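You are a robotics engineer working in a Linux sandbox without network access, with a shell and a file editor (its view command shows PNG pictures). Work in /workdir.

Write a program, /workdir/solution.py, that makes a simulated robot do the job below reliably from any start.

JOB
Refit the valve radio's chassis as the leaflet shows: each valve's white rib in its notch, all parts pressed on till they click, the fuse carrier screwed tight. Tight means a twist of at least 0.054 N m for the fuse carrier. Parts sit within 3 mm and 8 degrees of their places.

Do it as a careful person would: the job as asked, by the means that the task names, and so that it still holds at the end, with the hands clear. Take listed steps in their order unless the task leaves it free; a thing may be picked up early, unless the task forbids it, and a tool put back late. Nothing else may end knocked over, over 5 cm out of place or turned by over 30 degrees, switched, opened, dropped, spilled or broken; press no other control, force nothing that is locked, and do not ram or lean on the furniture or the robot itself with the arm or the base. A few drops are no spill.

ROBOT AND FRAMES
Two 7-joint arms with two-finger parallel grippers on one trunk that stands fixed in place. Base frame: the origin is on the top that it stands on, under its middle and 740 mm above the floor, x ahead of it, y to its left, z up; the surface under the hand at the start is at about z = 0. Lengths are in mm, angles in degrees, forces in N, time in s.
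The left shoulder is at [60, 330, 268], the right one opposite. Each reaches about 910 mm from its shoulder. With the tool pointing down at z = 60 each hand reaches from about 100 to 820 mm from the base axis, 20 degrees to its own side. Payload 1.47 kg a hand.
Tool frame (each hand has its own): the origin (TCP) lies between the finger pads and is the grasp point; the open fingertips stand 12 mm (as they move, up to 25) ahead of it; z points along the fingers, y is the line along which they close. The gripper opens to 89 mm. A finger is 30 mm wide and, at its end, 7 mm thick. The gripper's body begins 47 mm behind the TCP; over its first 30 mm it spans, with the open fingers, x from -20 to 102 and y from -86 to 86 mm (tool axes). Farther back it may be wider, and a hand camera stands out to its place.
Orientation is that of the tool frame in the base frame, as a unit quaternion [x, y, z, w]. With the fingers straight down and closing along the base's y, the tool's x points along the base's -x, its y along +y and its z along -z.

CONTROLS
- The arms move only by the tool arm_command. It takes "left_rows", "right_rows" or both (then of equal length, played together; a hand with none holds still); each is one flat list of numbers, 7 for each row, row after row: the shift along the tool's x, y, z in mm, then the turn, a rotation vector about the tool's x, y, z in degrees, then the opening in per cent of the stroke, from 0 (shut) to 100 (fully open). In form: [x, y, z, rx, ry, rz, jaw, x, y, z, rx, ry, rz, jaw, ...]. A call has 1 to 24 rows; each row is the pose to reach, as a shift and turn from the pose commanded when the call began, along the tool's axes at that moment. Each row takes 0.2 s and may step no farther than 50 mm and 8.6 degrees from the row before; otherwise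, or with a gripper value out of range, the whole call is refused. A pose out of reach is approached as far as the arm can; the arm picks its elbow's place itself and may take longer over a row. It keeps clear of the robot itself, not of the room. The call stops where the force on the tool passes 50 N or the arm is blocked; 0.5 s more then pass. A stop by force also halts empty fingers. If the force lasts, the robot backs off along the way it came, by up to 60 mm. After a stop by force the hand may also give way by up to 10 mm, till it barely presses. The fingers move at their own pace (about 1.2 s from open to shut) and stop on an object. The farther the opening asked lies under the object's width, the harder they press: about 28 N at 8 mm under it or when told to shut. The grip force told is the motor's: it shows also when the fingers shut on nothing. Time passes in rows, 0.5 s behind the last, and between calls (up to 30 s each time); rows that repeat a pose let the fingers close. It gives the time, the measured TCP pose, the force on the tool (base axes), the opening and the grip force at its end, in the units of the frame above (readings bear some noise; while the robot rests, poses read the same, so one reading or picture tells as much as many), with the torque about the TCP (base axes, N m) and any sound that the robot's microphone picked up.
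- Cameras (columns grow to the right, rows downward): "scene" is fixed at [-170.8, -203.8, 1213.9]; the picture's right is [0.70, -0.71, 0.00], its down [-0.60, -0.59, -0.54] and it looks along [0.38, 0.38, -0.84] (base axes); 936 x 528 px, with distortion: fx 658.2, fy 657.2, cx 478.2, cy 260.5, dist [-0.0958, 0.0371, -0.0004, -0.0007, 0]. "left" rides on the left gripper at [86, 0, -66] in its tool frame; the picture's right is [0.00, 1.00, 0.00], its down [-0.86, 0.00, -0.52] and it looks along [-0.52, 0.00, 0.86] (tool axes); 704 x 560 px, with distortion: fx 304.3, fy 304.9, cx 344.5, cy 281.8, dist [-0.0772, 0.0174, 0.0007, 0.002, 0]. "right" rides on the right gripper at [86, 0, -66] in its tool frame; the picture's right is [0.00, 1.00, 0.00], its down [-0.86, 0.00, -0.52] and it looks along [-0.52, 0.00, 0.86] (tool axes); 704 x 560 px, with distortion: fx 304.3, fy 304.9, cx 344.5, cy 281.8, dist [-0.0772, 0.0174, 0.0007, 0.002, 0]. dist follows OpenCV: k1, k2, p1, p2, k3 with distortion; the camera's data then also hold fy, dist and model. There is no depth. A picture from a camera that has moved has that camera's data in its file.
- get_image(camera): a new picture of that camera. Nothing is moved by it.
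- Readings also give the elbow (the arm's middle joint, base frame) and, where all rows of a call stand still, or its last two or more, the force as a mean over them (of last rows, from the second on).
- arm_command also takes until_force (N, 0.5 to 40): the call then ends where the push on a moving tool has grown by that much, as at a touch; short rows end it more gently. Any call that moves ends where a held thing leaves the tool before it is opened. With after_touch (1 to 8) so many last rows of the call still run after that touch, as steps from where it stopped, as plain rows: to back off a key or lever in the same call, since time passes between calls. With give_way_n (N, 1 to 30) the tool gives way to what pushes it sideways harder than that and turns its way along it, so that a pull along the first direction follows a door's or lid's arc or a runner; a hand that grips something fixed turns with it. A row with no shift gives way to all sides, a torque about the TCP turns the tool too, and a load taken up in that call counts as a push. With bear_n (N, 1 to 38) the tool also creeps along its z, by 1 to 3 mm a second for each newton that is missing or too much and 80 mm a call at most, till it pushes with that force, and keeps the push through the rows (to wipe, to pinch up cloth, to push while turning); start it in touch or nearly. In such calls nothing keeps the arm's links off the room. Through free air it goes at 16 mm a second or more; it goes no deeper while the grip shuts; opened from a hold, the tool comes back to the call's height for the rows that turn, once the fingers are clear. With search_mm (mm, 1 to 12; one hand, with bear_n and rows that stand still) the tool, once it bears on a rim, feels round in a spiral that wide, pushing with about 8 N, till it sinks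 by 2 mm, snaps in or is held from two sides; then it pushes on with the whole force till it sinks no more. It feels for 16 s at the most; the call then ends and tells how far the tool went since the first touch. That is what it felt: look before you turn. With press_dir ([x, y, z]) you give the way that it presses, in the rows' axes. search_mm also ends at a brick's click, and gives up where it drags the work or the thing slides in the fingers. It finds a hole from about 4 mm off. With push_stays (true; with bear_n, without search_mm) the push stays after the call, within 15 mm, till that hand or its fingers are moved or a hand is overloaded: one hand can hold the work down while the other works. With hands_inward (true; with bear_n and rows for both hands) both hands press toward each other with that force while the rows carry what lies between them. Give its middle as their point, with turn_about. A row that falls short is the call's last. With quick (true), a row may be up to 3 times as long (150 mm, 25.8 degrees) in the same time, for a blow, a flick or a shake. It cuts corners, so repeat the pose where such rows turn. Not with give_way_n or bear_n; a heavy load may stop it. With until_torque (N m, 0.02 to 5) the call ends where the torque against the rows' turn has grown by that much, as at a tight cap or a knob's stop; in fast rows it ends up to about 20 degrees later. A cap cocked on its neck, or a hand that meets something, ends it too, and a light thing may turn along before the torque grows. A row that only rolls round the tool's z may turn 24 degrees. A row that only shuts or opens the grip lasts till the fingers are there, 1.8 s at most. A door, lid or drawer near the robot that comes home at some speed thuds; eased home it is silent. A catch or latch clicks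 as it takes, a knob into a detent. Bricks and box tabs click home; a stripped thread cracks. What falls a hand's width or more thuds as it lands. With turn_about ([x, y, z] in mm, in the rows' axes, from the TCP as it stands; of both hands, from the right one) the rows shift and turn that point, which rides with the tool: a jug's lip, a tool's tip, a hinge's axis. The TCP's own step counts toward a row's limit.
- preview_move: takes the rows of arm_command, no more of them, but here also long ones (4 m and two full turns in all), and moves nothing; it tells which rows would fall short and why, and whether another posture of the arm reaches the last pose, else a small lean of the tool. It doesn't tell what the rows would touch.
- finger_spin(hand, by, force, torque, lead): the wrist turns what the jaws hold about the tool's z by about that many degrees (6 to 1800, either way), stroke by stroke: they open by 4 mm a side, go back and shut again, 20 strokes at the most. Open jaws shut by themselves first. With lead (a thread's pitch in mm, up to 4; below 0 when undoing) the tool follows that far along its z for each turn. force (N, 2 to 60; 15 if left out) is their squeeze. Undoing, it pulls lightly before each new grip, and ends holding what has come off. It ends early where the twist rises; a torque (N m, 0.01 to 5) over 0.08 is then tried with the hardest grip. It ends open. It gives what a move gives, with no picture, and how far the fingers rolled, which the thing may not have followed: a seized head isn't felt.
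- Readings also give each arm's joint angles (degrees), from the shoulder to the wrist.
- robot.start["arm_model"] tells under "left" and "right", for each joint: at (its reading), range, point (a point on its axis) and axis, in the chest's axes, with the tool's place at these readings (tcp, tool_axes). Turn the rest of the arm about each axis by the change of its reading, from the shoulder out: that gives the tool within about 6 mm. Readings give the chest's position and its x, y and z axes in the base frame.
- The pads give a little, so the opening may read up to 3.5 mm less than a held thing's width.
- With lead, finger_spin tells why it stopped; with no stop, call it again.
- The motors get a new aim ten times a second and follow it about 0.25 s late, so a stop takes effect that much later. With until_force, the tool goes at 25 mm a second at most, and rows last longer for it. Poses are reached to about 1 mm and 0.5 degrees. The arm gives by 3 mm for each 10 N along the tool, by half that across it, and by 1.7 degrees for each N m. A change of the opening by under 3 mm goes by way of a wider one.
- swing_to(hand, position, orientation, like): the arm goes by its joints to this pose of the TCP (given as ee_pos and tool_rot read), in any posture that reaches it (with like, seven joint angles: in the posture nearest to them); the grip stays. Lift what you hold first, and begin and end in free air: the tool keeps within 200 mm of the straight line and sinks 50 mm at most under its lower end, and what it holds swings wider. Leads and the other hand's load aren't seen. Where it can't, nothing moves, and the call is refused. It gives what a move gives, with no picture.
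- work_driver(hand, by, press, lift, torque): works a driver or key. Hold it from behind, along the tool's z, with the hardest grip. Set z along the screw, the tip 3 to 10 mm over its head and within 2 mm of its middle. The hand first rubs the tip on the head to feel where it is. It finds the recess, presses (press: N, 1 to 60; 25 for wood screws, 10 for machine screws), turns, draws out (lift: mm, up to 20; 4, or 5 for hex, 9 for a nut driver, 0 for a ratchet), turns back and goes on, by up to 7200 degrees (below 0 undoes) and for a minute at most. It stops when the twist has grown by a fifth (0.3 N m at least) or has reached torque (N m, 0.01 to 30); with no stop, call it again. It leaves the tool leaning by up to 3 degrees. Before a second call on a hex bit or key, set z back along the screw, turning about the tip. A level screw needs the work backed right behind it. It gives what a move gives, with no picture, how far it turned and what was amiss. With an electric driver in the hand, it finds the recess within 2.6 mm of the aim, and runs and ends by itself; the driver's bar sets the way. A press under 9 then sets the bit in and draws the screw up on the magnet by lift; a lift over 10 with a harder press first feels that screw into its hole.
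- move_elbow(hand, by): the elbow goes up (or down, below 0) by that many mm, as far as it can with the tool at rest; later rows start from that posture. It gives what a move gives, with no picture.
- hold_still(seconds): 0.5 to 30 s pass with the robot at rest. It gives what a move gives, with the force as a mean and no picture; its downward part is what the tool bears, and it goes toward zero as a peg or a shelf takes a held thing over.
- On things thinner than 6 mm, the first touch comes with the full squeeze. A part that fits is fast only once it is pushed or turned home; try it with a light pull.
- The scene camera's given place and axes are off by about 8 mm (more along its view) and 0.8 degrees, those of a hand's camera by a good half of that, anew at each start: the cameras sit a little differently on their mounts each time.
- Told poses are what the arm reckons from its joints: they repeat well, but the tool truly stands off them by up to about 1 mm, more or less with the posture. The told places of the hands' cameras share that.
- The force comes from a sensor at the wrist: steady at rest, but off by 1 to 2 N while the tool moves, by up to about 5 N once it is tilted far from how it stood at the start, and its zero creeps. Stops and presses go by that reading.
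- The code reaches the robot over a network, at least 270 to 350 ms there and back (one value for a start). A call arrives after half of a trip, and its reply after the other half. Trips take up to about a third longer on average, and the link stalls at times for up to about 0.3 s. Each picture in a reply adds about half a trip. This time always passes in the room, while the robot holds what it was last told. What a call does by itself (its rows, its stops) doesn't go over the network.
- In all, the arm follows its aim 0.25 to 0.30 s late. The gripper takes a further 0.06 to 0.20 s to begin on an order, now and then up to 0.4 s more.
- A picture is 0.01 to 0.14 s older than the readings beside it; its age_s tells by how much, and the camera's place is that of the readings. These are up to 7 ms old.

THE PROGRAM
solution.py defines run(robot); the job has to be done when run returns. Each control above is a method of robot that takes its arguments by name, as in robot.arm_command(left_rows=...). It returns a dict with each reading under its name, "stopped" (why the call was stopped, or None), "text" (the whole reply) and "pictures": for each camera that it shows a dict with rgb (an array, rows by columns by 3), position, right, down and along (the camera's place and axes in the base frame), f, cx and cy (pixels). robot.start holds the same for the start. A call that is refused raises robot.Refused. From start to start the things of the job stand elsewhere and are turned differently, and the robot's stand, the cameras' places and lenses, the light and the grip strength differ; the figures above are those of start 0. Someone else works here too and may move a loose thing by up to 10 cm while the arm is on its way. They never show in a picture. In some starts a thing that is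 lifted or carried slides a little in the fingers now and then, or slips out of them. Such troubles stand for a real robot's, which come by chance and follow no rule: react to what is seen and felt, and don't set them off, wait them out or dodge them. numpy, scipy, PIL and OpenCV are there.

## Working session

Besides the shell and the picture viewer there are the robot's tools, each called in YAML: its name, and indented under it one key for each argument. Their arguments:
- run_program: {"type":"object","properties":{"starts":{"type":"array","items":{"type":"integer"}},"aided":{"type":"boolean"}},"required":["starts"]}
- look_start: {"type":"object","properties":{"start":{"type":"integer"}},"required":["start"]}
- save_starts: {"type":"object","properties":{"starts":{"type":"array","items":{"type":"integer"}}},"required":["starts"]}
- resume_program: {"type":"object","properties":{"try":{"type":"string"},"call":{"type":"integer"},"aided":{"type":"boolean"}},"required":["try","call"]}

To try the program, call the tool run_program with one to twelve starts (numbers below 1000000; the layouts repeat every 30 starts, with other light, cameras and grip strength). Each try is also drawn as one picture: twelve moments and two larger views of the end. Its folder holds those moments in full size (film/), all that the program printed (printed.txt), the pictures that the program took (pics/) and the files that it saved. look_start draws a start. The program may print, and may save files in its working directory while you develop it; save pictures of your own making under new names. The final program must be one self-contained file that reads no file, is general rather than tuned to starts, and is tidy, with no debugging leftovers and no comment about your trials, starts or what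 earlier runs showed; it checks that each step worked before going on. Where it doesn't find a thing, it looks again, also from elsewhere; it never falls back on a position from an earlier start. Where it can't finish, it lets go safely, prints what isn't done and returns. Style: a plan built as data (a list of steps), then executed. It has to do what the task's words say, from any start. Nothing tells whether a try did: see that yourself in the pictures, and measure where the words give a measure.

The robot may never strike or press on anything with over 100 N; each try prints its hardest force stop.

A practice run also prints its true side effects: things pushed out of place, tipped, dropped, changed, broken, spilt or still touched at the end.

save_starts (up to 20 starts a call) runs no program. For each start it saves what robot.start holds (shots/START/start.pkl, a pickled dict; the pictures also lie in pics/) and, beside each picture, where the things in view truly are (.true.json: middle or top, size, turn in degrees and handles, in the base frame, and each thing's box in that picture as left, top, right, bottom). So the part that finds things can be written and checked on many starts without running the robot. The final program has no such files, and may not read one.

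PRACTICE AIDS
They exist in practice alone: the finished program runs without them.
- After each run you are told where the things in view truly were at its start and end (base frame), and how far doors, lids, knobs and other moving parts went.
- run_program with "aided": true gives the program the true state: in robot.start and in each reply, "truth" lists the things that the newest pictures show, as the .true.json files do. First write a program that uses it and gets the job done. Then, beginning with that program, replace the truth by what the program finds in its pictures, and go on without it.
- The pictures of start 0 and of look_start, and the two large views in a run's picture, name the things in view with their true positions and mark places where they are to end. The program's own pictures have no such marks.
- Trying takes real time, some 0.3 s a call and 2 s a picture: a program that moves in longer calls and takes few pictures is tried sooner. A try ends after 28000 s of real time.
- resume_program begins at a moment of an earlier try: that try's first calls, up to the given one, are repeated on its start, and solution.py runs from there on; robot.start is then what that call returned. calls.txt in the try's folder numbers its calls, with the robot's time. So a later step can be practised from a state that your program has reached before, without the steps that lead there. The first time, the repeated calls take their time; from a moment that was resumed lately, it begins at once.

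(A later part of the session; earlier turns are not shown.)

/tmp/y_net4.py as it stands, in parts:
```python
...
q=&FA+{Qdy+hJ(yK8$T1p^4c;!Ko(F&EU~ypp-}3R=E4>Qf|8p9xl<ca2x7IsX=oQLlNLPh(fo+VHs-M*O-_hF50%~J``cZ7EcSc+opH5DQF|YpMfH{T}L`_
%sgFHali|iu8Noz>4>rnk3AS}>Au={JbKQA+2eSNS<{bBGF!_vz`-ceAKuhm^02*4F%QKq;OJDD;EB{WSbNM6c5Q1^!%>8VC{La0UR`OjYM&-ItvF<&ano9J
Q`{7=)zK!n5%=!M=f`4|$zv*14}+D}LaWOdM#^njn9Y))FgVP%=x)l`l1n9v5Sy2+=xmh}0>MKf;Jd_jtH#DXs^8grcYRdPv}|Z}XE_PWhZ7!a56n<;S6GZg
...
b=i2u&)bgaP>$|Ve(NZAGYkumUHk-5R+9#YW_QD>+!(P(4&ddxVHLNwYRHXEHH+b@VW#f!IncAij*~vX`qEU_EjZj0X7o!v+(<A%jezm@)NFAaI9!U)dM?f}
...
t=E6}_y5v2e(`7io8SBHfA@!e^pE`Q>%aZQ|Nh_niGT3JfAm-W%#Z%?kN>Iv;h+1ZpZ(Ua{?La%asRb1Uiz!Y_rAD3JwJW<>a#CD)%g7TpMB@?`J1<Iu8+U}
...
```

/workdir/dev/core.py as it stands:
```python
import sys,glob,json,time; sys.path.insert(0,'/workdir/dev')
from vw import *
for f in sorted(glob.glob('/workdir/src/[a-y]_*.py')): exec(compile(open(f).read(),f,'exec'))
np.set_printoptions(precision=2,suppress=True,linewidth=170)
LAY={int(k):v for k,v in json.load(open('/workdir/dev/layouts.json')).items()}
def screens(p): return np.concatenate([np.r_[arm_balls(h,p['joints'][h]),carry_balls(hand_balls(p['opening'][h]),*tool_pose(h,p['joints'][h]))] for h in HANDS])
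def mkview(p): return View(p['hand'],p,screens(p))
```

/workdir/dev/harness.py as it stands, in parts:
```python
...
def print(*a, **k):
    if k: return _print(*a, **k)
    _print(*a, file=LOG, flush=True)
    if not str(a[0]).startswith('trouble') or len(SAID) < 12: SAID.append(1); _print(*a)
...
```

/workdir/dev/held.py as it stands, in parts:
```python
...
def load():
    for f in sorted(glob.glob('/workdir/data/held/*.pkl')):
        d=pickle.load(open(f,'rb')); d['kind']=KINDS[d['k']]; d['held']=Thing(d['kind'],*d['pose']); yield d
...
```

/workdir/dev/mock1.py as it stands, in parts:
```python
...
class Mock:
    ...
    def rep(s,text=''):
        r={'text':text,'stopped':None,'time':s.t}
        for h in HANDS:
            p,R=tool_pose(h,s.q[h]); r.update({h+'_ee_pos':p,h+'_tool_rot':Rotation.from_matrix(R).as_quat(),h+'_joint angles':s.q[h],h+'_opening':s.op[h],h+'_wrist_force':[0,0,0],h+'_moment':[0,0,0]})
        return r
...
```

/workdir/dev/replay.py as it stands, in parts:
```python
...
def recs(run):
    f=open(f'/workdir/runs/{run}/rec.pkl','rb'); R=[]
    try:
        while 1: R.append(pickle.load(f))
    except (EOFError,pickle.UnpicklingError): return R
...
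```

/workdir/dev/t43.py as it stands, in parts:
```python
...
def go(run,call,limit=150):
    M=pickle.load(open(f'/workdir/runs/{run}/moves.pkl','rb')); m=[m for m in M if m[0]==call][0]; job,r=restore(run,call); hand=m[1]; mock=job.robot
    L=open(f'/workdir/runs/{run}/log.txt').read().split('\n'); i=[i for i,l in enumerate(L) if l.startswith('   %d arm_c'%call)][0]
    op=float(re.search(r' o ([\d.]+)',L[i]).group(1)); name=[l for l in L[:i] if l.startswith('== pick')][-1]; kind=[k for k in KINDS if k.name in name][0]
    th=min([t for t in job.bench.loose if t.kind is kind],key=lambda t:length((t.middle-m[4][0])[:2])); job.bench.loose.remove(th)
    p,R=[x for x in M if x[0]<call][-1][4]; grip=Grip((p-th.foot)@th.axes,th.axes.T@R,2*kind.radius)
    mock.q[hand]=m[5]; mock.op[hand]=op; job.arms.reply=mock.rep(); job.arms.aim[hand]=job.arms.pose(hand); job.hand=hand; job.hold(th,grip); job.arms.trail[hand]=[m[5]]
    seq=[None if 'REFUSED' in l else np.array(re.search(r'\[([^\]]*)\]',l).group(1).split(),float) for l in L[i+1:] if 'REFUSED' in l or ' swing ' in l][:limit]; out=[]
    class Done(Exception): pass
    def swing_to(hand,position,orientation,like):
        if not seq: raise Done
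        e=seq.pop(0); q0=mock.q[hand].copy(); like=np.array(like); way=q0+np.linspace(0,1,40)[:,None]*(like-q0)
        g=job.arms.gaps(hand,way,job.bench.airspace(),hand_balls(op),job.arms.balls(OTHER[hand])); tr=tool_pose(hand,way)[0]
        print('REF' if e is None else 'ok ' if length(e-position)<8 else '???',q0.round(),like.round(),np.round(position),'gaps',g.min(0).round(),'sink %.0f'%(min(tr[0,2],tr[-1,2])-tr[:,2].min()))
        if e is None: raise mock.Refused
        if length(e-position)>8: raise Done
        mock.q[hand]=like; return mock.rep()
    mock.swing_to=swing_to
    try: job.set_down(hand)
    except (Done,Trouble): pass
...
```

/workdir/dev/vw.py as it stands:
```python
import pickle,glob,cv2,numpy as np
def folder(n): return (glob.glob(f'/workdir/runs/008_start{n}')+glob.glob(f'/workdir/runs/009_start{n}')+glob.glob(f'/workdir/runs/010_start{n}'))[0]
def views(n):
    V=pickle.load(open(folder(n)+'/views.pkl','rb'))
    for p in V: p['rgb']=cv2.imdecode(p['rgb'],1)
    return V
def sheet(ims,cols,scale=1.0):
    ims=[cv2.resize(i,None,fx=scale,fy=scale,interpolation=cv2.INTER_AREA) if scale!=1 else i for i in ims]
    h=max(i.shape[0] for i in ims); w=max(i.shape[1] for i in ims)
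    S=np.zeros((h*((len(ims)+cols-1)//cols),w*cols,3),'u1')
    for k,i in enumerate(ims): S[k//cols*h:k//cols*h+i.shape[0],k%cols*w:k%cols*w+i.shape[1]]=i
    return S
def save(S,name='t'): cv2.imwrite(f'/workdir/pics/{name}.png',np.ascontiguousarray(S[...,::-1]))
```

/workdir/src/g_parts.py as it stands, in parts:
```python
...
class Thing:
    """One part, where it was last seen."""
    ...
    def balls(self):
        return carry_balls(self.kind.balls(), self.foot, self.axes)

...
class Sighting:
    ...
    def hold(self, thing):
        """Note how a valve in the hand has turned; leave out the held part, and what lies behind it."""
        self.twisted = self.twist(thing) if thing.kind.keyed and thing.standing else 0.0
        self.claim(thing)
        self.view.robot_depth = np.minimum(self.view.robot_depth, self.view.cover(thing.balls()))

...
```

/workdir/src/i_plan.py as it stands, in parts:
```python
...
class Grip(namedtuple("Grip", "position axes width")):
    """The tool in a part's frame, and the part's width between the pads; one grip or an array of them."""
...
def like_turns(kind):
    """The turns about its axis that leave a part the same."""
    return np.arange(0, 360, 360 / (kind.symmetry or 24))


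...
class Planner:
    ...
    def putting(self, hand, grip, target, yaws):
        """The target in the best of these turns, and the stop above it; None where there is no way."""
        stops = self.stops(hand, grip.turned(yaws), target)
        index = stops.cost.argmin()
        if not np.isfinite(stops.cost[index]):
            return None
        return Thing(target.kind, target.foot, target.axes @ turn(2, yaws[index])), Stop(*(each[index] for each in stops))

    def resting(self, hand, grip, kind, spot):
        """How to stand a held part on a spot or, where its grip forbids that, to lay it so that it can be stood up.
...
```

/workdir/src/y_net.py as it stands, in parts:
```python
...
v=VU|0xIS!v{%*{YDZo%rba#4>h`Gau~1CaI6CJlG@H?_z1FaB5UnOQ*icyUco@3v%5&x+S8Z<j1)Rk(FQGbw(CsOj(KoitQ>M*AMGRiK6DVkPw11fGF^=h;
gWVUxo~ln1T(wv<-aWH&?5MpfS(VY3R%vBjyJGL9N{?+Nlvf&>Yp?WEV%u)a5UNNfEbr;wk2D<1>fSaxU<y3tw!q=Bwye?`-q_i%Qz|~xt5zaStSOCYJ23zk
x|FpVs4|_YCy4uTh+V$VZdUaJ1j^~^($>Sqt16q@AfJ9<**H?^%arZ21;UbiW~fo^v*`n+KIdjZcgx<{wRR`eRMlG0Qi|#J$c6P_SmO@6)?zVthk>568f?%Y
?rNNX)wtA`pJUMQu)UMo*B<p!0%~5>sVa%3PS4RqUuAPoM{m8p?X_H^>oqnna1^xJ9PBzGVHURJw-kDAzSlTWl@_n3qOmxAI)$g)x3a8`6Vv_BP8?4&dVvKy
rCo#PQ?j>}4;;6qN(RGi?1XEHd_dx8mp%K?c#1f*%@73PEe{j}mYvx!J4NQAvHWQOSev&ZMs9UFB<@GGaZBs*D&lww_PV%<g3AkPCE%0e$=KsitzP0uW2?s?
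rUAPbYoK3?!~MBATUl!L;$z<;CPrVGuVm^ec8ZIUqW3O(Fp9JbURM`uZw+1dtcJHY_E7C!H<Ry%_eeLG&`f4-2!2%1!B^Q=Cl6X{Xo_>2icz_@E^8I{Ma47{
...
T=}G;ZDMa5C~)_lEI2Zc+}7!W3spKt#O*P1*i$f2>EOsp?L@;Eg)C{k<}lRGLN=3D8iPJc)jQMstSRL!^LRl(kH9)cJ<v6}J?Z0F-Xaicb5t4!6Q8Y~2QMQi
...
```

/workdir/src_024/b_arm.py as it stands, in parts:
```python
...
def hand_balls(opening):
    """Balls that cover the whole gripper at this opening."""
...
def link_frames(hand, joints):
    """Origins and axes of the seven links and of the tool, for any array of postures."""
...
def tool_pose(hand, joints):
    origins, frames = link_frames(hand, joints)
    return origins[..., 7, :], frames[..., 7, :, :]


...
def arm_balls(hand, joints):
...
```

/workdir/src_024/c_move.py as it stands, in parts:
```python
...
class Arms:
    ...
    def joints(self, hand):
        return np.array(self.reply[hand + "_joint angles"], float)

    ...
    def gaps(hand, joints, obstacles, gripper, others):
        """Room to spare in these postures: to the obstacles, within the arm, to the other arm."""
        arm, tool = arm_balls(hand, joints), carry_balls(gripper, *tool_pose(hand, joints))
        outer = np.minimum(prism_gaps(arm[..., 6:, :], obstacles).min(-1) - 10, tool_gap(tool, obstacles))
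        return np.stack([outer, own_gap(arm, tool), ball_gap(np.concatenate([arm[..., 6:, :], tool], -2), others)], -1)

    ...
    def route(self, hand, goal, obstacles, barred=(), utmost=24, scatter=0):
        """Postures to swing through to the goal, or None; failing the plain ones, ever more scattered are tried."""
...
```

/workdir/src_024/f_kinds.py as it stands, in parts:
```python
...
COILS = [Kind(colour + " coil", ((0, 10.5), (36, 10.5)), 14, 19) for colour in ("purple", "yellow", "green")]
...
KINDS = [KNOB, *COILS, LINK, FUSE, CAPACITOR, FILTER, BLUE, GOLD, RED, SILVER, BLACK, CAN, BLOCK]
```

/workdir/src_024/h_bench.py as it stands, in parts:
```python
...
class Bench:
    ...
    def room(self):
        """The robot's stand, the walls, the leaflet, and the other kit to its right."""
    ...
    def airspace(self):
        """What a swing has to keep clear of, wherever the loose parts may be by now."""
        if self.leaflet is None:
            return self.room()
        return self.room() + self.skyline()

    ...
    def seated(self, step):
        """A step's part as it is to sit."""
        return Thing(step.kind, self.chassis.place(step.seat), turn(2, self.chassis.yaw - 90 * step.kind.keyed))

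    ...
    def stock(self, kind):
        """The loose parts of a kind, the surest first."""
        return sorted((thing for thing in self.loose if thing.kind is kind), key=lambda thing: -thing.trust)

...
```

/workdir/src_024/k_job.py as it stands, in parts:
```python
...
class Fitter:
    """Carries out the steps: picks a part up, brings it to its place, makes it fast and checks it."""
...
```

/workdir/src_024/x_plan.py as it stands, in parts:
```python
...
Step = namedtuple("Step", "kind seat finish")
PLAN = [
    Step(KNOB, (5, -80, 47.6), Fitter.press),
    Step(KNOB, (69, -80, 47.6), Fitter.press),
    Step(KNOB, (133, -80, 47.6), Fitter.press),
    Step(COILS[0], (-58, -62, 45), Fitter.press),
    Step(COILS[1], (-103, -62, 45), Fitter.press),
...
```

View /workdir/runs/025_start268/film.png

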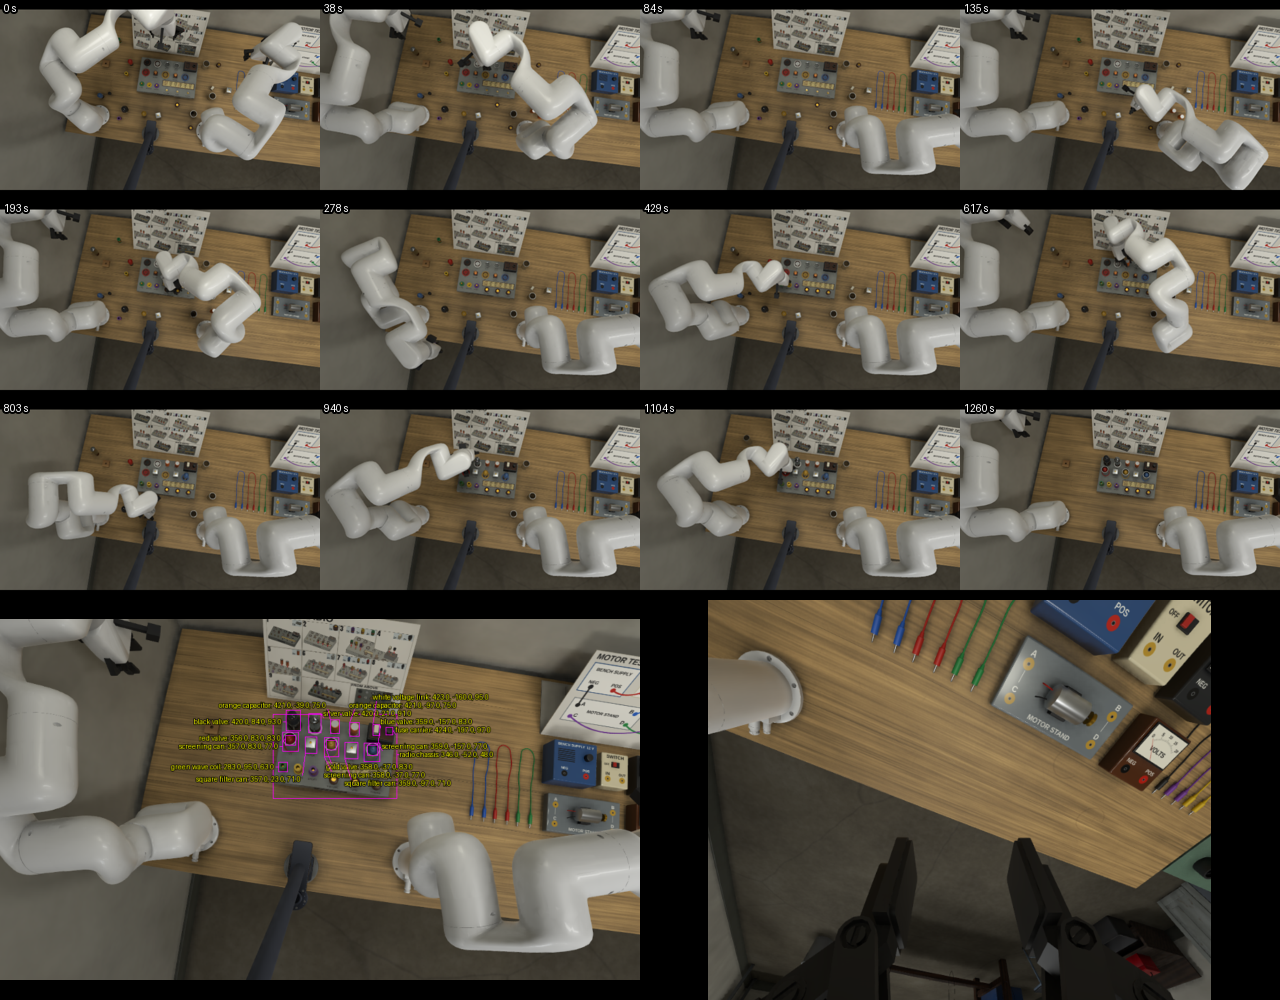

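```bash
cd /workdir; grep SURVEY runs/025_start268/log.txt; python3 -c "
import json; r=json.load(open('dev/room.json')); print({k:(v['edge'],v['back']) for k,v in r.items()})"; sed -n '/^== pick purple coil left/,+14p' runs/025_start268/log.txt | head -16 | cut -c1-150; cd dev; cat > t62.py <<'E'
from replay import *
M=pickle.load(open('/workdir/runs/025_start268/moves.pkl','rb'))
for m in M:
    if 100<m[0]<115: 
        B=arm_balls('left',m[5]); print(m[0],m[5],'max y',(B[:,1]+B[:,3]).max(),(B[:,1]+B[:,3]).argmax(), B[(B[:,1]+B[:,3]).argmax()])
E
python3 t62.py; cat /tmp/ev.txt; grep -l "leant\|hardest press" ../runs/*/log.txt
```

```text
SURVEY 128.8 chassis [346.9 -52.3   0.2 270.5] leaflet [515.0 -20.0   0.0] edges [731.0 532.0] True stock 311111221111131 cpu 22
{'0': (931.7436875883955, 735.0), '1': (677.926072958782, 730.0), '2': (734.2612791289218, 726.0), '3': (632.2761603302422, 726.0), '4': (782.5111790999047, 679.0), '5': (728.2986020459601, 680.0), '6': (632.2573268973653, 729.0), '7': (681.8302364510423, 685.0), '8': (680.0060893311384, 731.0), '9': (632.3290826922855, 720.0), '10': (783.241928142422, 683.0), '11': (631.5926071872921, 736.0), '12': (833.2766497928192, 733.0), '13': (683.4099957894261, 684.0), '14': (1031.8699240303972, 732.0), '15': (632.7251947083989, 732.0), '16': (632.2645182774502, 728.0), '17': (732.0405060815937, 733.0), '18': (883.3418752860332, 680.0), '19': (932.6066286152918, 730.0), '20': (533.4275148668189, 731.0), '21': (730.3989038181934, 732.0), '22': (531.6349028946372, 731.0), '23': (829.0004310851048, 733.0), '24': (631.7439535469657, 734.0), '25': (834.1806152004036, 730.0), '26': (1033.3389900993338, 727.0), '27': (630.7226041304256, 726.0), '28': (527.9299206884666, 732.0), '29': (581.2481394196359, 729.0)}
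== pick purple coil left [ 60.3 200.0   0.0] pitch 30 cost 28 standing
   101 swing r 234.0  [ 154.9 -685.6  391.9] F [ 0.0 -0.2  0.1] M 0.02 0.01 0.01 o 37.6 0.1 
   102 swing l 242.4  [143.7  57.3 284.9] F [ 0.1  0.2 -0.5] M -0.02 0.04 0.05 o 88.8 0.0 
   103 swing l 246.0  [-21.4 135.8 224.1] F [ 0.1 -0.1 -0.1] M 0.01 0.01 0.01 o 88.8 0.0 
   104 swing l 247.7  [ 55.2 195.7 174.2] F [ 0.1  0.3 -0.5] M -0.02 0.0 0.0 o 88.8 0.0 
   105 arm_c l 250.1  [ 55.8 195.0 174.8] F [-0.2  0.3 -0.3] M -0.04 -0.05 -0.03 o 30.8 0.1 
   106 look l chassis 69/94 [0.1 0.3 0.5] target true-est no truth doubt 0.9 trust 3.6 cpu 0.8
   107 arm_c l 253.9  [ 56.4 195.9  72.0] F [ 0.1 -0.3 -0.1] M 0.03 0.0 0.02 o 30.8 0.1 
   108 look l chassis 0/28  target true-est no truth doubt 0.8 trust 4.0 cpu 0.6
   109 arm_c l 257.4 {'until_force': 4} [ 56.9 196.1  43.2] F [-0.1  0.1  0.1] M -0.03 -0.02 -0.01 o 30.8 0.1 
   110 arm_c l 259.1  [ 56.9 196.2  43.3] F [-0.1  0.2  0.0] M -0.02 -0.01 0.0 o 21.2 27.9 
   111 arm_c l 261.4  [ 56.9 196.5 174.5] F [ 0.3  0.2 -0.5] M -0.03 0.02 0.01 o 21.2 27.9 
== fit purple coil [284.3   5.2  45.3] tcp z 88.5
   112 swing l 266.9  [  2.2 142.7 228.3] F [ 0.2 -0.2 -0.5] M 0.01 0.0 0.01 o 21.2 28.0 
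   113 swing l 268.6  [-21.1 135.2 224.4] F [ 0.1 -0.2 -0.6] M 0.03 0.0 0.01 o 21.2 27.8 
== pick purple coil left [571.3 388.3   0.0] pitch 0 cost 10 standing
107 [125.6 -29.5 -17.4 171.4 -21.2  67.3  -8.9] max y 474.5657341056137 13 [134.65 426.57 512.66  48.  ]
109 [125.2 -21.5 -18.1 172.6 -22.3  58.1  -8.2] max y 458.55531517348595 9 [ 18.92 410.56 375.    48.  ]
111 [126.  -45.4 -12.7 161.6 -16.7  92.8 -11.9] max y 525.0085636324335 13 [170.88 477.01 470.11  48.  ]
s w4.pkl loss 0.1024 h 0.090 miss 0.099 fp 0.092 rib miss 0.636 fp 0.326
s w5.pkl loss 0.1027 h 0.097 miss 0.107 fp 0.083 rib miss 0.653 fp 0.308
r012 w4.pkl loss 0.1953 h 0.110 miss 0.168 fp 0.114 rib miss 0.510 fp 0.497
r012 w5.pkl loss 0.2012 h 0.116 miss 0.165 fp 0.112 rib miss 0.542 fp 0.487
r021 w4.pkl loss 0.1974 h 0.093 miss 0.139 fp 0.087 rib miss 0.479 fp 0.412
r021 w5.pkl loss 0.1967 h 0.096 miss 0.138 fp 0.081 rib miss 0.514 fp 0.341
../runs/023_start181/log.txt
../runs/023_start185/log.txt
../runs/023_start187/log.txt
../runs/023_start189/log.txt
../runs/023_start193/log.txt
../runs/025_start268/log.txt
```

```bash
cd /workdir; for r in 181 185 187 189 193; do grep -m2 "leant\|hardest press" runs/023_start$r/log.txt | cut -c1-300; done; cat /tmp/ev.txt | tail -2; cd dev; cat > t62.py <<'E'
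from replay import *
from mock1 import Mock
run='025_start268'
M=pickle.load(open(f'/workdir/runs/{run}/moves.pkl','rb')); R=recs(run); r=[x for x in R if x['call']==108][0]
m=Mock(28); job=Fitter(m); b=job.bench; b.chassis.state=r['state']; b.leaflet=r['leaflet']; b.edges=np.array([731,532.]); b.edge_found=True
b.loose=[Thing(KINDS[k],f,A) for k,f,A,*_ in r['loose']]; b.fitted=[Step(KINDS[k],s,None) for k,s in r['fitted']]
m.q['left']=[x for x in M if x[0]==111][0][5]; m.q['right']=r['joints']['right']; m.op['left']=21.2; job.arms.reply=m.rep()
A=job.arms; th=min(b.stock(COILS[0]),key=lambda t:t.foot[0]); p,Rm=[x for x in M if x[0]==109][0][4]
grip=Grip((p-th.foot)@th.axes,th.axes.T@Rm,21); job.hand='left'; b.loose.remove(th); job.hold(th,grip)
way=job.planner.putting('left',grip,b.seated(PLAN[3]),like_turns(th.kind)); goal=way[1].joints; print('goal',goal)
A.trail['left']+= [A.joints('left')]
W=A.route('left',goal,b.airspace())
print(W)
if W is not None:
  W=np.r_[[A.joints('left')],W]
  for a,c in zip(W[:-1],W[1:]):
    sh=np.linspace(0,1,9)[:,None]; way=(1-sh)*a+sh*c; B=arm_balls('left',way)
    print(tool_pose('left',c)[0],'max y',(B[...,1]+B[...,3]).max(-1))
E
python3 t62.py; python3 - <<'E'
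import json,glob
for f in sorted(glob.glob('/workdir/runs/025_start268/film/*'))[:20]: print(f)
E
```

```text
   145 arm_c l 321.1 {'until_force': 4} [570.6 480.5  62.3] F [ 0.3  0.7 -0.2] M -0.09 0.01 0.06 o 24.8 20.1  the left wrist leant on something, up to 44 N hardest press of base, trunk or arm so far: 43 N
   146 arm_c l 323.1 {'until_force': 4} [570.3 479.8  56.3] F [0.0 1.1 0.2] M -0.17 -0.04 0.06 o 24.8 20.0  hardest press of base, trunk or arm so far: 43 N
   125 arm_c l 273.6  [152.0 599.0 186.2] F [ 0.1  1.4 -1.2] M -0.23 -0.01 -0.06 o 28.8 27.5 the arm was blocked (hand on something o the left wrist leant on something, up to 41 N hardest press of base, trunk or arm so far: 40 N stops so far: 1
   126 arm_c l 274.9 {'until_force': 4} [152.1 598.0 183.6] F [ 0.1  1.2 -1.0] M -0.19 -0.01 -0.05 o 28.8 28.0 the arm was blocked; the commanded pose  the left wrist leant on something, up to 20 N hardest press of base, trunk or arm so far: 40 N stops so far: 2
   154 arm_c l 333.8  [544.3 481.1 177.1] F [ 0.1 -0.9 -0.4] M 0.08 0.03 -0.05 o 21.2 27.7 the arm was blocked (hand on something o the left wrist leant on something, up to 374 N hardest press of base, trunk or arm so far: 371 N stops so far: 1
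   155 arm_c l 337.9 {'until_force': 4} [558.7 480.9 112.2] F [-0.1 -0.9 -0.6] M 0.08 0.01 -0.04 o 21.2 28.1 the arm was blocked (hand on something o the left wrist leant on something, up to 57 N hardest press of base, trunk or arm so far: 371 N stops so far: 2
   71 arm_c l 167.4  [483.0 494.4 186.0] F [0.4 0.1 0.2] M 0.04 0.05 -0.03 o 30.7 27.5 the arm was blocked; the commanded pose  the left wrist leant on something, up to 24 N stops so far: 1
   73 arm_c l 174.0 {'until_force': 4} [482.4 503.8  80.6] F [ 0.4 -0.1  0.3] M 0.07 0.05 -0.03 o 30.7 28.0 the arm was blocked; the commanded pose  the left wrist leant on something, up to 27 N stops so far: 2
   167 arm_c l 341.2  [181.4 568.8 185.8] F [-0.1 -0.2 -0.5] M 0.02 -0.03 0.02 o 28.4 28.1 the arm was blocked (hand on something o the left wrist leant on something, up to 47 N hardest press of base, trunk or arm so far: 47 N stops so far: 1
   169 arm_c l 343.5 {'until_force': 4} [181.8 568.8 182.4] F [-0.4 -0.5 -0.8] M 0.04 -0.08 0.04 o 28.4 28.1 the arm was blocked; the commanded pose  the left wrist leant on something, up to 29 N hardest press of base, trunk or arm so far: 47 N stops so far: 2
t w4.pkl loss 0.3460 h 0.207 miss 0.268 fp 0.102 rib miss 0.591 fp 0.169
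t w5.pkl loss 0.1699 h 0.154 miss 0.158 fp 0.089 rib miss 0.730 fp 0.156
goal [ 58.91  14.     1.18 108.04  -7.4   87.21 -12.  ]
None
/workdir/runs/025_start268/film/00_0s.png
/workdir/runs/025_start268/film/01_38s.png
/workdir/runs/025_start268/film/02_84s.png
/workdir/runs/025_start268/film/03_135s.png
/workdir/runs/025_start268/film/04_193s.png
/workdir/runs/025_start268/film/05_278s.png
/workdir/runs/025_start268/film/06_429s.png
/workdir/runs/025_start268/film/07_617s.png
/workdir/runs/025_start268/film/08_803s.png
/workdir/runs/025_start268/film/09_940s.png
/workdir/runs/025_start268/film/10_1104s.png
/workdir/runs/025_start268/film/11_1260s.png
```

```bash
cd /workdir/dev; cat > t62.py <<'E'
from replay import *
from mock1 import Mock
run='025_start268'
M=pickle.load(open(f'/workdir/runs/{run}/moves.pkl','rb')); R=recs(run); r=[x for x in R if x['call']==108][0]; r0=[x for x in R if x['call']<101][-1];  r6=[x for x in R if x['call']==106][0]
m=Mock(28); job=Fitter(m); b=job.bench; b.chassis.state=r['state']; b.leaflet=r['leaflet']; b.edges=np.array([731,532.]); b.edge_found=True
b.loose=[Thing(KINDS[k],f,A) for k,f,A,*_ in r['loose']]; b.fitted=[Step(KINDS[k],s,None) for k,s in r['fitted']]
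A=job.arms
def show(W):
  if W is None: return print(None)
  W=np.r_[[A.joints('left')],W]
  for a,c in zip(W[:-1],W[1:]):
    sh=np.linspace(0,1,9)[:,None]; way=(1-sh)*a+sh*c; B=arm_balls('left',way)
    print(c,tool_pose('left',c)[0],'\n     max y',(B[...,1]+B[...,3]).max(-1).round(),'\n     tcp',tool_pose('left',way)[0][:4].round().tolist())
m.q['left']=r0['joints']['left']; m.q['right']=r['joints']['right']; A.reply=m.rep(); print(m.q['left'], r6['joints']['left'])
W=A.route('left',r6['joints']['left'],b.airspace()); show(W)
A.trail['left']+=list(W)
m.q['left']=[x for x in M if x[0]==111][0][5]; m.op['left']=21.2; job.arms.reply=m.rep()
th=min(b.stock(COILS[0]),key=lambda t:t.foot[0]); p,Rm=[x for x in M if x[0]==109][0][4]
grip=Grip((p-th.foot)@th.axes,th.axes.T@Rm,21); job.hand='left'; b.loose.remove(th); job.hold(th,grip)
way=job.planner.putting('left',grip,b.seated(PLAN[3]),like_turns(th.kind)); goal=way[1].joints; print('goal',goal)
show(A.route('left',goal,b.airspace()))
E
python3 t62.py; grep -c DEVIATES ../runs/025*/log.txt; grep -c REFUSED ../runs/025*/log.txt
```

```text
[-13.8 -19.9  -0.9 109.9  -0.4  90.1 -99.8] [126.9 -45.1 -13.4 161.3 -16.9  92.7 -11.4]
[ 94.79 -14.61 -39.87 140.56 -29.16  97.16  18.9 ] [266.82 225.99 189.27] 
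     max y [501. 468. 477. 487. 492. 491. 484. 472. 454.] 
     tcp [[415.0, 425.0, 392.0], [409.0, 385.0, 359.0], [397.0, 347.0, 327.0], [380.0, 314.0, 297.0]]
[126.9 -45.1 -13.4 161.3 -16.9  92.7 -11.4] [ 55.71 195.03 174.55] 
     max y [454. 460. 466. 479. 492. 502. 511. 518. 522.] 
     tcp [[267.0, 226.0, 189.0], [238.0, 206.0, 187.0], [208.0, 191.0, 185.0], [178.0, 182.0, 184.0]]
goal [ 58.91  14.     1.18 108.04  -7.4   87.21 -12.  ]
None
../runs/025_start240/log.txt:0
../runs/025_start244/log.txt:1
../runs/025_start248/log.txt:0
../runs/025_start250/log.txt:0
../runs/025_start252/log.txt:0
../runs/025_start255/log.txt:0
../runs/025_start260/log.txt:2
../runs/025_start261/log.txt:1
../runs/025_start264/log.txt:0
../runs/025_start268/log.txt:7
../runs/025_start240/log.txt:0
../runs/025_start244/log.txt:1
../runs/025_start248/log.txt:0
../runs/025_start250/log.txt:0
../runs/025_start252/log.txt:0
../runs/025_start255/log.txt:0
../runs/025_start260/log.txt:0
../runs/025_start261/log.txt:6
../runs/025_start264/log.txt:0
../runs/025_start268/log.txt:0
```

```bash
cd /workdir; grep -o "^ *[0-9]* swing.*" runs/025_start268/log.txt | sed -n '/^ *11[2-9] /p' | sed 's/F \[.*DEVIATES/DEV/; s/F \[.*//' ; grep -h DEVIATES runs/025_start2{44,60,61}/log.txt | cut -c1-260; grep -h REFUSED runs/025*/log.txt | cut -c1-200; cp solution.py /tmp/sol025.py; cat > solution.py <<'E'
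def run(robot):
    s = robot.start
    print(s['left_joint angles'], s['left_elbow'], s['left_ee_pos'])
    print(s['text'][:1500])
E
```

```text
   112 swing l 266.9  [  2.2 142.7 228.3] 
   113 swing l 268.6  [-21.1 135.2 224.4] 
   114 swing l 270.4  [  2.2 123.2 237.9] DEV [ 62.2 -41.9 -11.9  33.7 -25.2 -17.5 109.1]
   115 swing l 272.8  [-65.0 155.7 236.9] 
   116 swing l 274.9  [-32.6 129.1 254.2] DEV [ 62.0 -41.1  -9.6  31.6 -17.3 -19.0  82.5]
   117 swing l 277.5  [-64.6 155.0 237.4] 
   118 swing l 279.3  [-31.5 129.1 253.2] DEV [ 62.6 -41.6  -9.9  31.9 -18.0 -19.0  84.0]
   119 swing l 282.0  [-64.9 155.8 237.9] 
   228 swing l 567.0  [  50.4 -179.6  188.9] F [-0.3 -0.2  0.1] M 0.06 -0.05 -0.02 o 40.9 0.0  DEVIATES [-22.6  -0.0  22.7  -0.1  -0.9   0.0   0.6]
   935 swing l 2259.1  [302.2 -63.6 187.0] F [ 2.0 -1.2  0.5] M 0.2 0.29 0.0 o 51.1 0.1  DEVIATES [-22.7   0.0  22.7   0.0  -0.6   0.0   0.5]
   1412 swing l 3339.8  [ 133.8 -145.4  162.8] F [ 2.2 -1.0 -0.1] M 0.14 0.33 -0.01 o 51.1 0.0  DEVIATES [-29.3   0.1  29.4  -0.2  -0.7   0.3   0.6]
   417 swing l 973.2  [489.2 583.0 159.8] F [-0.1  0.9 -1.5] M -0.14 -0.1 -0.05 o 43.2 0.1  DEVIATES [ 36.8  -0.2 -36.9   0.0   0.8   0.1  -0.6]
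   REFUSED swing_to it found no way there; nothing moved
   REFUSED swing_to it found no way there; nothing moved
   REFUSED swing_to it found no way there; nothing moved
   REFUSED swing_to it found no way there; nothing moved
   REFUSED swing_to it found no way there; nothing moved
   REFUSED swing_to it found no way there; nothing moved
   REFUSED swing_to it found no way there; nothing moved
```

resume_program:
  try: "025_start268"
  call: 116

```text
start 268: the program ran to its end; ended at 275 s after 0 calls; force stops 0; side effects: vr coil purple is still touched; picture: runs/026_start268/film.png
truly, at the start (base frame, mm): radio chassis middle [347.0, -52.0, 48.0], turned -89.0 degrees; red valve middle [412.0, 189.0, 38.0], turned 139.0 degrees; screening can middle [460.0, -273.0, 32.0], turned -98.0 degrees; gold valve middle [109.0, 55.0, 38.0], turned 25.0 degrees; screening can middle [147.0, -231.0, 32.0], turned -177.0 degrees; blue valve middle [178.0, 335.0, 38.0], turned 87.0 degrees; screening can middle [267.0, -329.0, 32.0], turned -27.0 degrees; square filter can middle [111.0, -29.0, 26.0], turned 111.0 degrees; square filter can middle [320.0, -429.0, 26.0], turned -92.0 degrees; black valve middle [117.0, 169.0, 48.0], turned -70.0 degrees; silver valve middle [450.0, 424.0, 46.0], turned 111.0 degrees; fuse carrier middle [202.0, 286.0, 14.0], turned 156.0 degrees; white voltage link middle [325.0, -334.0, 12.0], turned -119.0 degrees; green wave coil middle [554.0, 293.0, 18.0], turned 42.0 degrees; yellow wave coil middle [338.0, 204.0, 18.0], turned 23.0 degrees; purple wave coil middle [60.0, 200.0, 18.0], turned -46.0 degrees
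truly, at the end (base frame, mm): radio chassis middle [347.0, -52.0, 48.0], turned -90.0 degrees; red valve middle [412.0, 189.0, 38.0], turned 139.0 degrees; screening can middle [460.0, -273.0, 32.0], turned -98.0 degrees; gold valve middle [109.0, 55.0, 38.0], turned 25.0 degrees; screening can middle [147.0, -231.0, 32.0], turned -177.0 degrees; blue valve middle [178.0, 335.0, 38.0], turned 87.0 degrees; screening can middle [267.0, -329.0, 32.0], turned -27.0 degrees; square filter can middle [111.0, -29.0, 26.0], turned 111.0 degrees; square filter can middle [320.0, -429.0, 26.0], turned -92.0 degrees; black valve middle [117.0, 169.0, 48.0], turned -70.0 degrees; silver valve middle [450.0, 424.0, 46.0], turned 111.0 degrees; orange capacitor middle [155.0, -401.0, 29.0], turned -5.0 degrees; orange capacitor middle [183.0, -350.0, 29.0], turned -88.0 degrees; fuse carrier middle [202.0, 286.0, 14.0], turned 156.0 degrees; white voltage link middle [325.0, -334.0, 12.0], turned -119.0 degrees; green wave coil middle [554.0, 293.0, 18.0], turned 42.0 degrees
[132.7, -54.5, -14.9, 152.6, -9.2, 81.9, -79.5] [212.1, 473.8, 479.0] [-32.4, 129.1, 254.3]
time: 274.9
left_ee_pos: [-32.4, 129.1, 254.3]
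left_tool_rot: [0.216, 0.976, 0.016, -0.021]
left_wrist_force: [-0.1, 0.1, -0.3]
left_moment: [-0.03, -0.02, 0.01]
left_opening: 21.2
left_finger_force: 28.5
left_joint angles: [132.7, -54.5, -14.9, 152.6, -9.2, 81.9, -79.5]
left_elbow: [212.1, 473.8, 479.0]
right_ee_pos: [155.4, -685.3, 392.3]
right_tool_rot: [-0.489, 0.872, 0.002, 0.0]
right_wrist_force: [-0.1, -0.4, 0.0]
right_moment: [0.05, -0.01, 0.0]
right_opening: 37.6
right_finger_force: 0.1
right_joint angles: [-76.6, -19.8, 1.3, 109.7, 0.4, 90.3, 46.0]
right_elbow: [50.3, -281.1, 562.0]
the left upper arm leant on something, up to 127 N
chest position: [0.0, 0.1, 268.0]
chest axes: [[1.0, 0.0001, -0.0001], [-0.0001, 1.0, 0.0001], [0.0001, -0.0001, 1.0]]
hardest press of base, trunk or arm so far: 109 N
stops so far: 2
stopped (left hand): the arm was blocked (upper arm on something outside); the commanded pose is now the measured one
```

```bash
cd /workdir/dev; cat > t63.py <<'E'
from core import *
q=np.array([132.7, -54.5, -14.9, 152.6, -9.2, 81.9, -79.5]); g=q-[62.0,-41.1,-9.6,31.6,-17.3,-19.0,82.5]
for s in (0,-.1,-.2,-.25,-.3,.1,.2,.4,.6):
    j=q+(g-q)*s; B=arm_balls('left',j); y=B[:,1]+B[:,3]; print(s,j,tool_pose('left',j)[0],y.max().round(),y.argmax(),B[y.argmax()])
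B=arm_balls('left',q); print(B[6:18]); print(link_frames('left',q)[0][3])
E
python3 t63.py; python3 -c "
import json; r=json.load(open('room.json')); print(r['28'], r['20'], r['22'])"; grep SURVEY ../runs/0{12,21,25}*/log.txt | sed 's/chassis.*edges/edges/; s/stock.*//; s/.*runs.//' 
```

```text
0 [132.7 -54.5 -14.9 152.6  -9.2  81.9 -79.5] [-32.55 129.17 254.1 ] 533.0 13 [207.85 484.54 438.33  48.  ]
-0.1 [138.9  -58.61 -15.86 155.76 -10.93  80.   -71.25] [-49.41 140.37 247.29] 523.0 13 [232.64 475.17 422.51  48.  ]
-0.2 [145.1  -62.72 -16.82 158.92 -12.66  78.1  -63.  ] [-66.54 153.11 240.18] 509.0 13 [256.08 461.5  405.89  48.  ]
-0.25 [148.2  -64.78 -17.3  160.5  -13.52  77.15 -58.88] [-75.16 160.17 236.55] 501.0 13 [267.06 453.13 397.3   48.  ]
-0.3 [151.3  -66.83 -17.78 162.08 -14.39  76.2  -54.75] [-83.8  167.74 232.9 ] 499.0 9 [114.32 450.94 313.25  48.  ]
0.1 [126.5  -50.39 -13.94 149.44  -7.47  83.8  -87.75] [-15.99 119.15 260.46] 537.0 13 [182.49 489.46 453.27  48.  ]
0.2 [120.3  -46.28 -12.98 146.28  -5.74  85.7  -96.  ] [  0.33 110.04 266.29] 538.0 13 [157.36 489.93 467.24  48.  ]
0.4 [ 107.9   -38.06  -11.06  139.96   -2.28   89.5  -112.5 ] [ 32.88  93.67 275.93] 526.0 13 [110.9  478.24 492.03  48.  ]
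0.6 [  95.5   -29.84   -9.14  133.64    1.18   93.3  -129.  ] [ 66.67  79.1  282.45] 500.0 13 [ 74.16 452.2  512.17  48.  ]
[[ 26.93 360.52 268.    52.  ]
 [ -4.67 389.68 268.    50.  ]
 [ 25.69 422.58 299.94  48.  ]
 [ 64.7  453.06 334.78  48.  ]
 [124.42 414.56 343.49  50.  ]
 [156.62 434.7  369.62  48.  ]
 [185.88 466.41 400.4   48.  ]
 [207.85 484.54 438.33  48.  ]
 [211.8  474.79 479.06  50.  ]
 [252.38 447.51 468.59  50.  ]
 [276.62 430.85 462.7   48.  ]
 [249.44 382.05 494.08  42.  ]]
[211.71 474.5  479.45]
{'leaf': [516.0, -20.07007931153335, 0.0], 'edge': 527.9299206884666, 'back': 732.0} {'leaf': [519.0, -50.57248513318106, 0.0], 'edge': 533.4275148668189, 'back': 731.0} {'leaf': [519.0, -48.365097105362864, 0.5], 'edge': 531.6349028946372, 'back': 731.0}
012_start100/log.txt:SURVEY 117.6 edges [682.0 781.0] True 
012_start101/log.txt:SURVEY 160.1 edges [738.0 636.0] True 
012_start102/log.txt:SURVEY 146.7 edges [732.0 831.0] True 
012_start90/log.txt:SURVEY 131.5 edges [733.0 935.0] True 
012_start91/log.txt:SURVEY 134.8 edges [733.0 682.0] True 
012_start92/log.txt:SURVEY 131.2 edges [728.0 733.0] True 
012_start93/log.txt:SURVEY 122.8 edges [734.0 634.0] True 
012_start94/log.txt:SURVEY 111.5 edges [679.0 784.0] True 
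012_start95/log.txt:SURVEY 132.2 edges [683.0 732.0] True 
012_start96/log.txt:SURVEY 125.3 edges [731.0 632.0] True 
012_start97/log.txt:SURVEY 124.2 edges [680.0 682.0] True 
012_start99/log.txt:SURVEY 124.7 edges [731.0 633.0] True 
021_start101/log.txt:SURVEY 140.5 edges [734.0 632.0] True 
021_start121/log.txt:SURVEY 145.8 edges [734.0 682.0] True 
021_start128/log.txt:SURVEY 127.2 edges [734.0 682.0] True 
021_start130/log.txt:SURVEY 154.2 edges [680.0 782.0] True 
021_start132/log.txt:SURVEY 156.2 edges [730.0 834.0] True 
021_start140/log.txt:SURVEY 233.7 edges [729.0 534.0] True 
021_start141/log.txt:SURVEY 134.5 edges [734.0 733.0] True 
021_start144/log.txt:SURVEY 148.7 edges [733.0 633.0] True 
021_start90/log.txt:SURVEY 151.0 edges [732.0 930.0] True 
021_start94/log.txt:SURVEY 135.1 edges [682.0 783.0] True 
021_start95/log.txt:SURVEY 134.3 edges [683.0 734.0] True 
021_start97/log.txt:SURVEY 141.2 edges [683.0 681.0] True 
025_start240/log.txt:SURVEY 119.1 edges [732.0 933.0] True 
025_start244/log.txt:SURVEY 109.5 edges [683.0 784.0] True 
025_start248/log.txt:SURVEY 136.0 edges [734.0 683.0] True 
025_start250/log.txt:SURVEY 138.0 edges [684.0 781.0] True 
025_start252/log.txt:SURVEY 129.4 edges [730.0 832.0] True 
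025_start255/log.txt:SURVEY 137.7 edges [735.0 631.0] True 
025_start260/log.txt:SURVEY 126.8 edges [733.0 533.0] True 
025_start261/log.txt:SURVEY 120.4 edges [734.0 734.0] True 
025_start264/log.txt:SURVEY 113.7 edges [730.0 633.0] True 
025_start268/log.txt:SURVEY 128.8 edges [731.0 532.0] True 
```

View /workdir/runs/025_start268/film/05_278s.png

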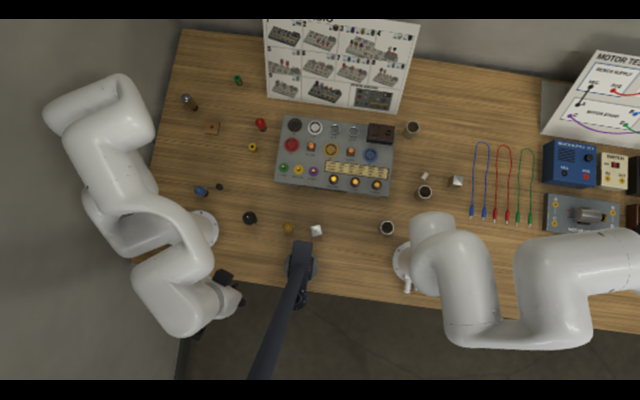

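```bash
cd /workdir/dev; cp /tmp/sol025.py ../solution.py; cat >> t62.py <<'E'
print('----')
q=np.array([132.7, -54.5, -14.9, 152.6, -9.2, 81.9, -79.5]); g=q-[62.0,-41.1,-9.6,31.6,-17.3,-19.0,82.5]; s0=q-.21*(g-q)
sh=np.linspace(0,1,11)[:,None]; way=(1-sh)*s0+sh*g
gr=np.r_[hand_balls(21.2),A.load['left']]
print(A.gaps('left',way,b.airspace(),gr,A.balls('right')).T)
m.q['left']=q; A.reply=m.rep()
way=job.planner.resting('left',grip,th.kind,np.array([571.,388,0])); show(A.route('left',way[1].joints,b.airspace()))
E
python3 t62.py | sed -n '/----/,$p'
```

```text
----
[[ 29.1   12.59   2.4   -1.26   1.51  10.28  24.37  42.85  64.58  88.27 108.19]
 [102.71 106.74 114.05 124.18 134.88 132.99 131.41 130.12 129.09 124.52 112.08]
 [332.86 305.77 278.1  250.25 223.03 197.84 176.93 163.36 160.59 171.16 191.15]]
[152.7 -54.5 -14.9 152.6  -9.2  81.9 -79.5] [-95.66 172.93 254.1 ] 
     max y [533. 526. 519. 512. 505. 497. 496. 494. 492.] 
     tcp [[-33.0, 129.0, 254.0], [-41.0, 133.0, 254.0], [-50.0, 138.0, 254.0], [-58.0, 143.0, 254.0]]
[135.44 -42.35 -11.34 112.91  -4.87 109.46 -79.42] [-32.55 129.17 454.1 ] 
     max y [492. 493. 493. 493. 493. 493. 494. 496. 497.] 
     tcp [[-96.0, 173.0, 254.0], [-90.0, 162.0, 280.0], [-83.0, 152.0, 307.0], [-75.0, 144.0, 332.0]]
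[ 91.64 -19.01  -9.36  95.39 -11.33 109.44 -72.56] [160.85  21.22 465.24] 
     max y [497. 500. 501. 498. 493. 486. 476. 465. 453.] 
     tcp [[-33.0, 129.0, 454.0], [-17.0, 110.0, 457.0], [2.0, 91.0, 460.0], [22.0, 74.0, 463.0]]
[ 14.17  12.65  -2.05 102.48 -21.36  86.28 -42.38] [514.62 322.35 225.2 ] 
     max y [453. 437. 420. 412. 407. 405. 408. 416. 430.] 
     tcp [[161.0, 21.0, 465.0], [216.0, 18.0, 441.0], [274.0, 28.0, 415.0], [332.0, 50.0, 388.0]]
[  8.98  24.78  -4.98  94.2  -22.73  79.76 -48.  ] [574.62 382.35 175.2 ] 
     max y [430. 430. 430. 431. 431. 432. 433. 434. 436.] 
     tcp [[515.0, 322.0, 225.0], [523.0, 329.0, 219.0], [531.0, 336.0, 213.0], [539.0, 343.0, 207.0]]
```

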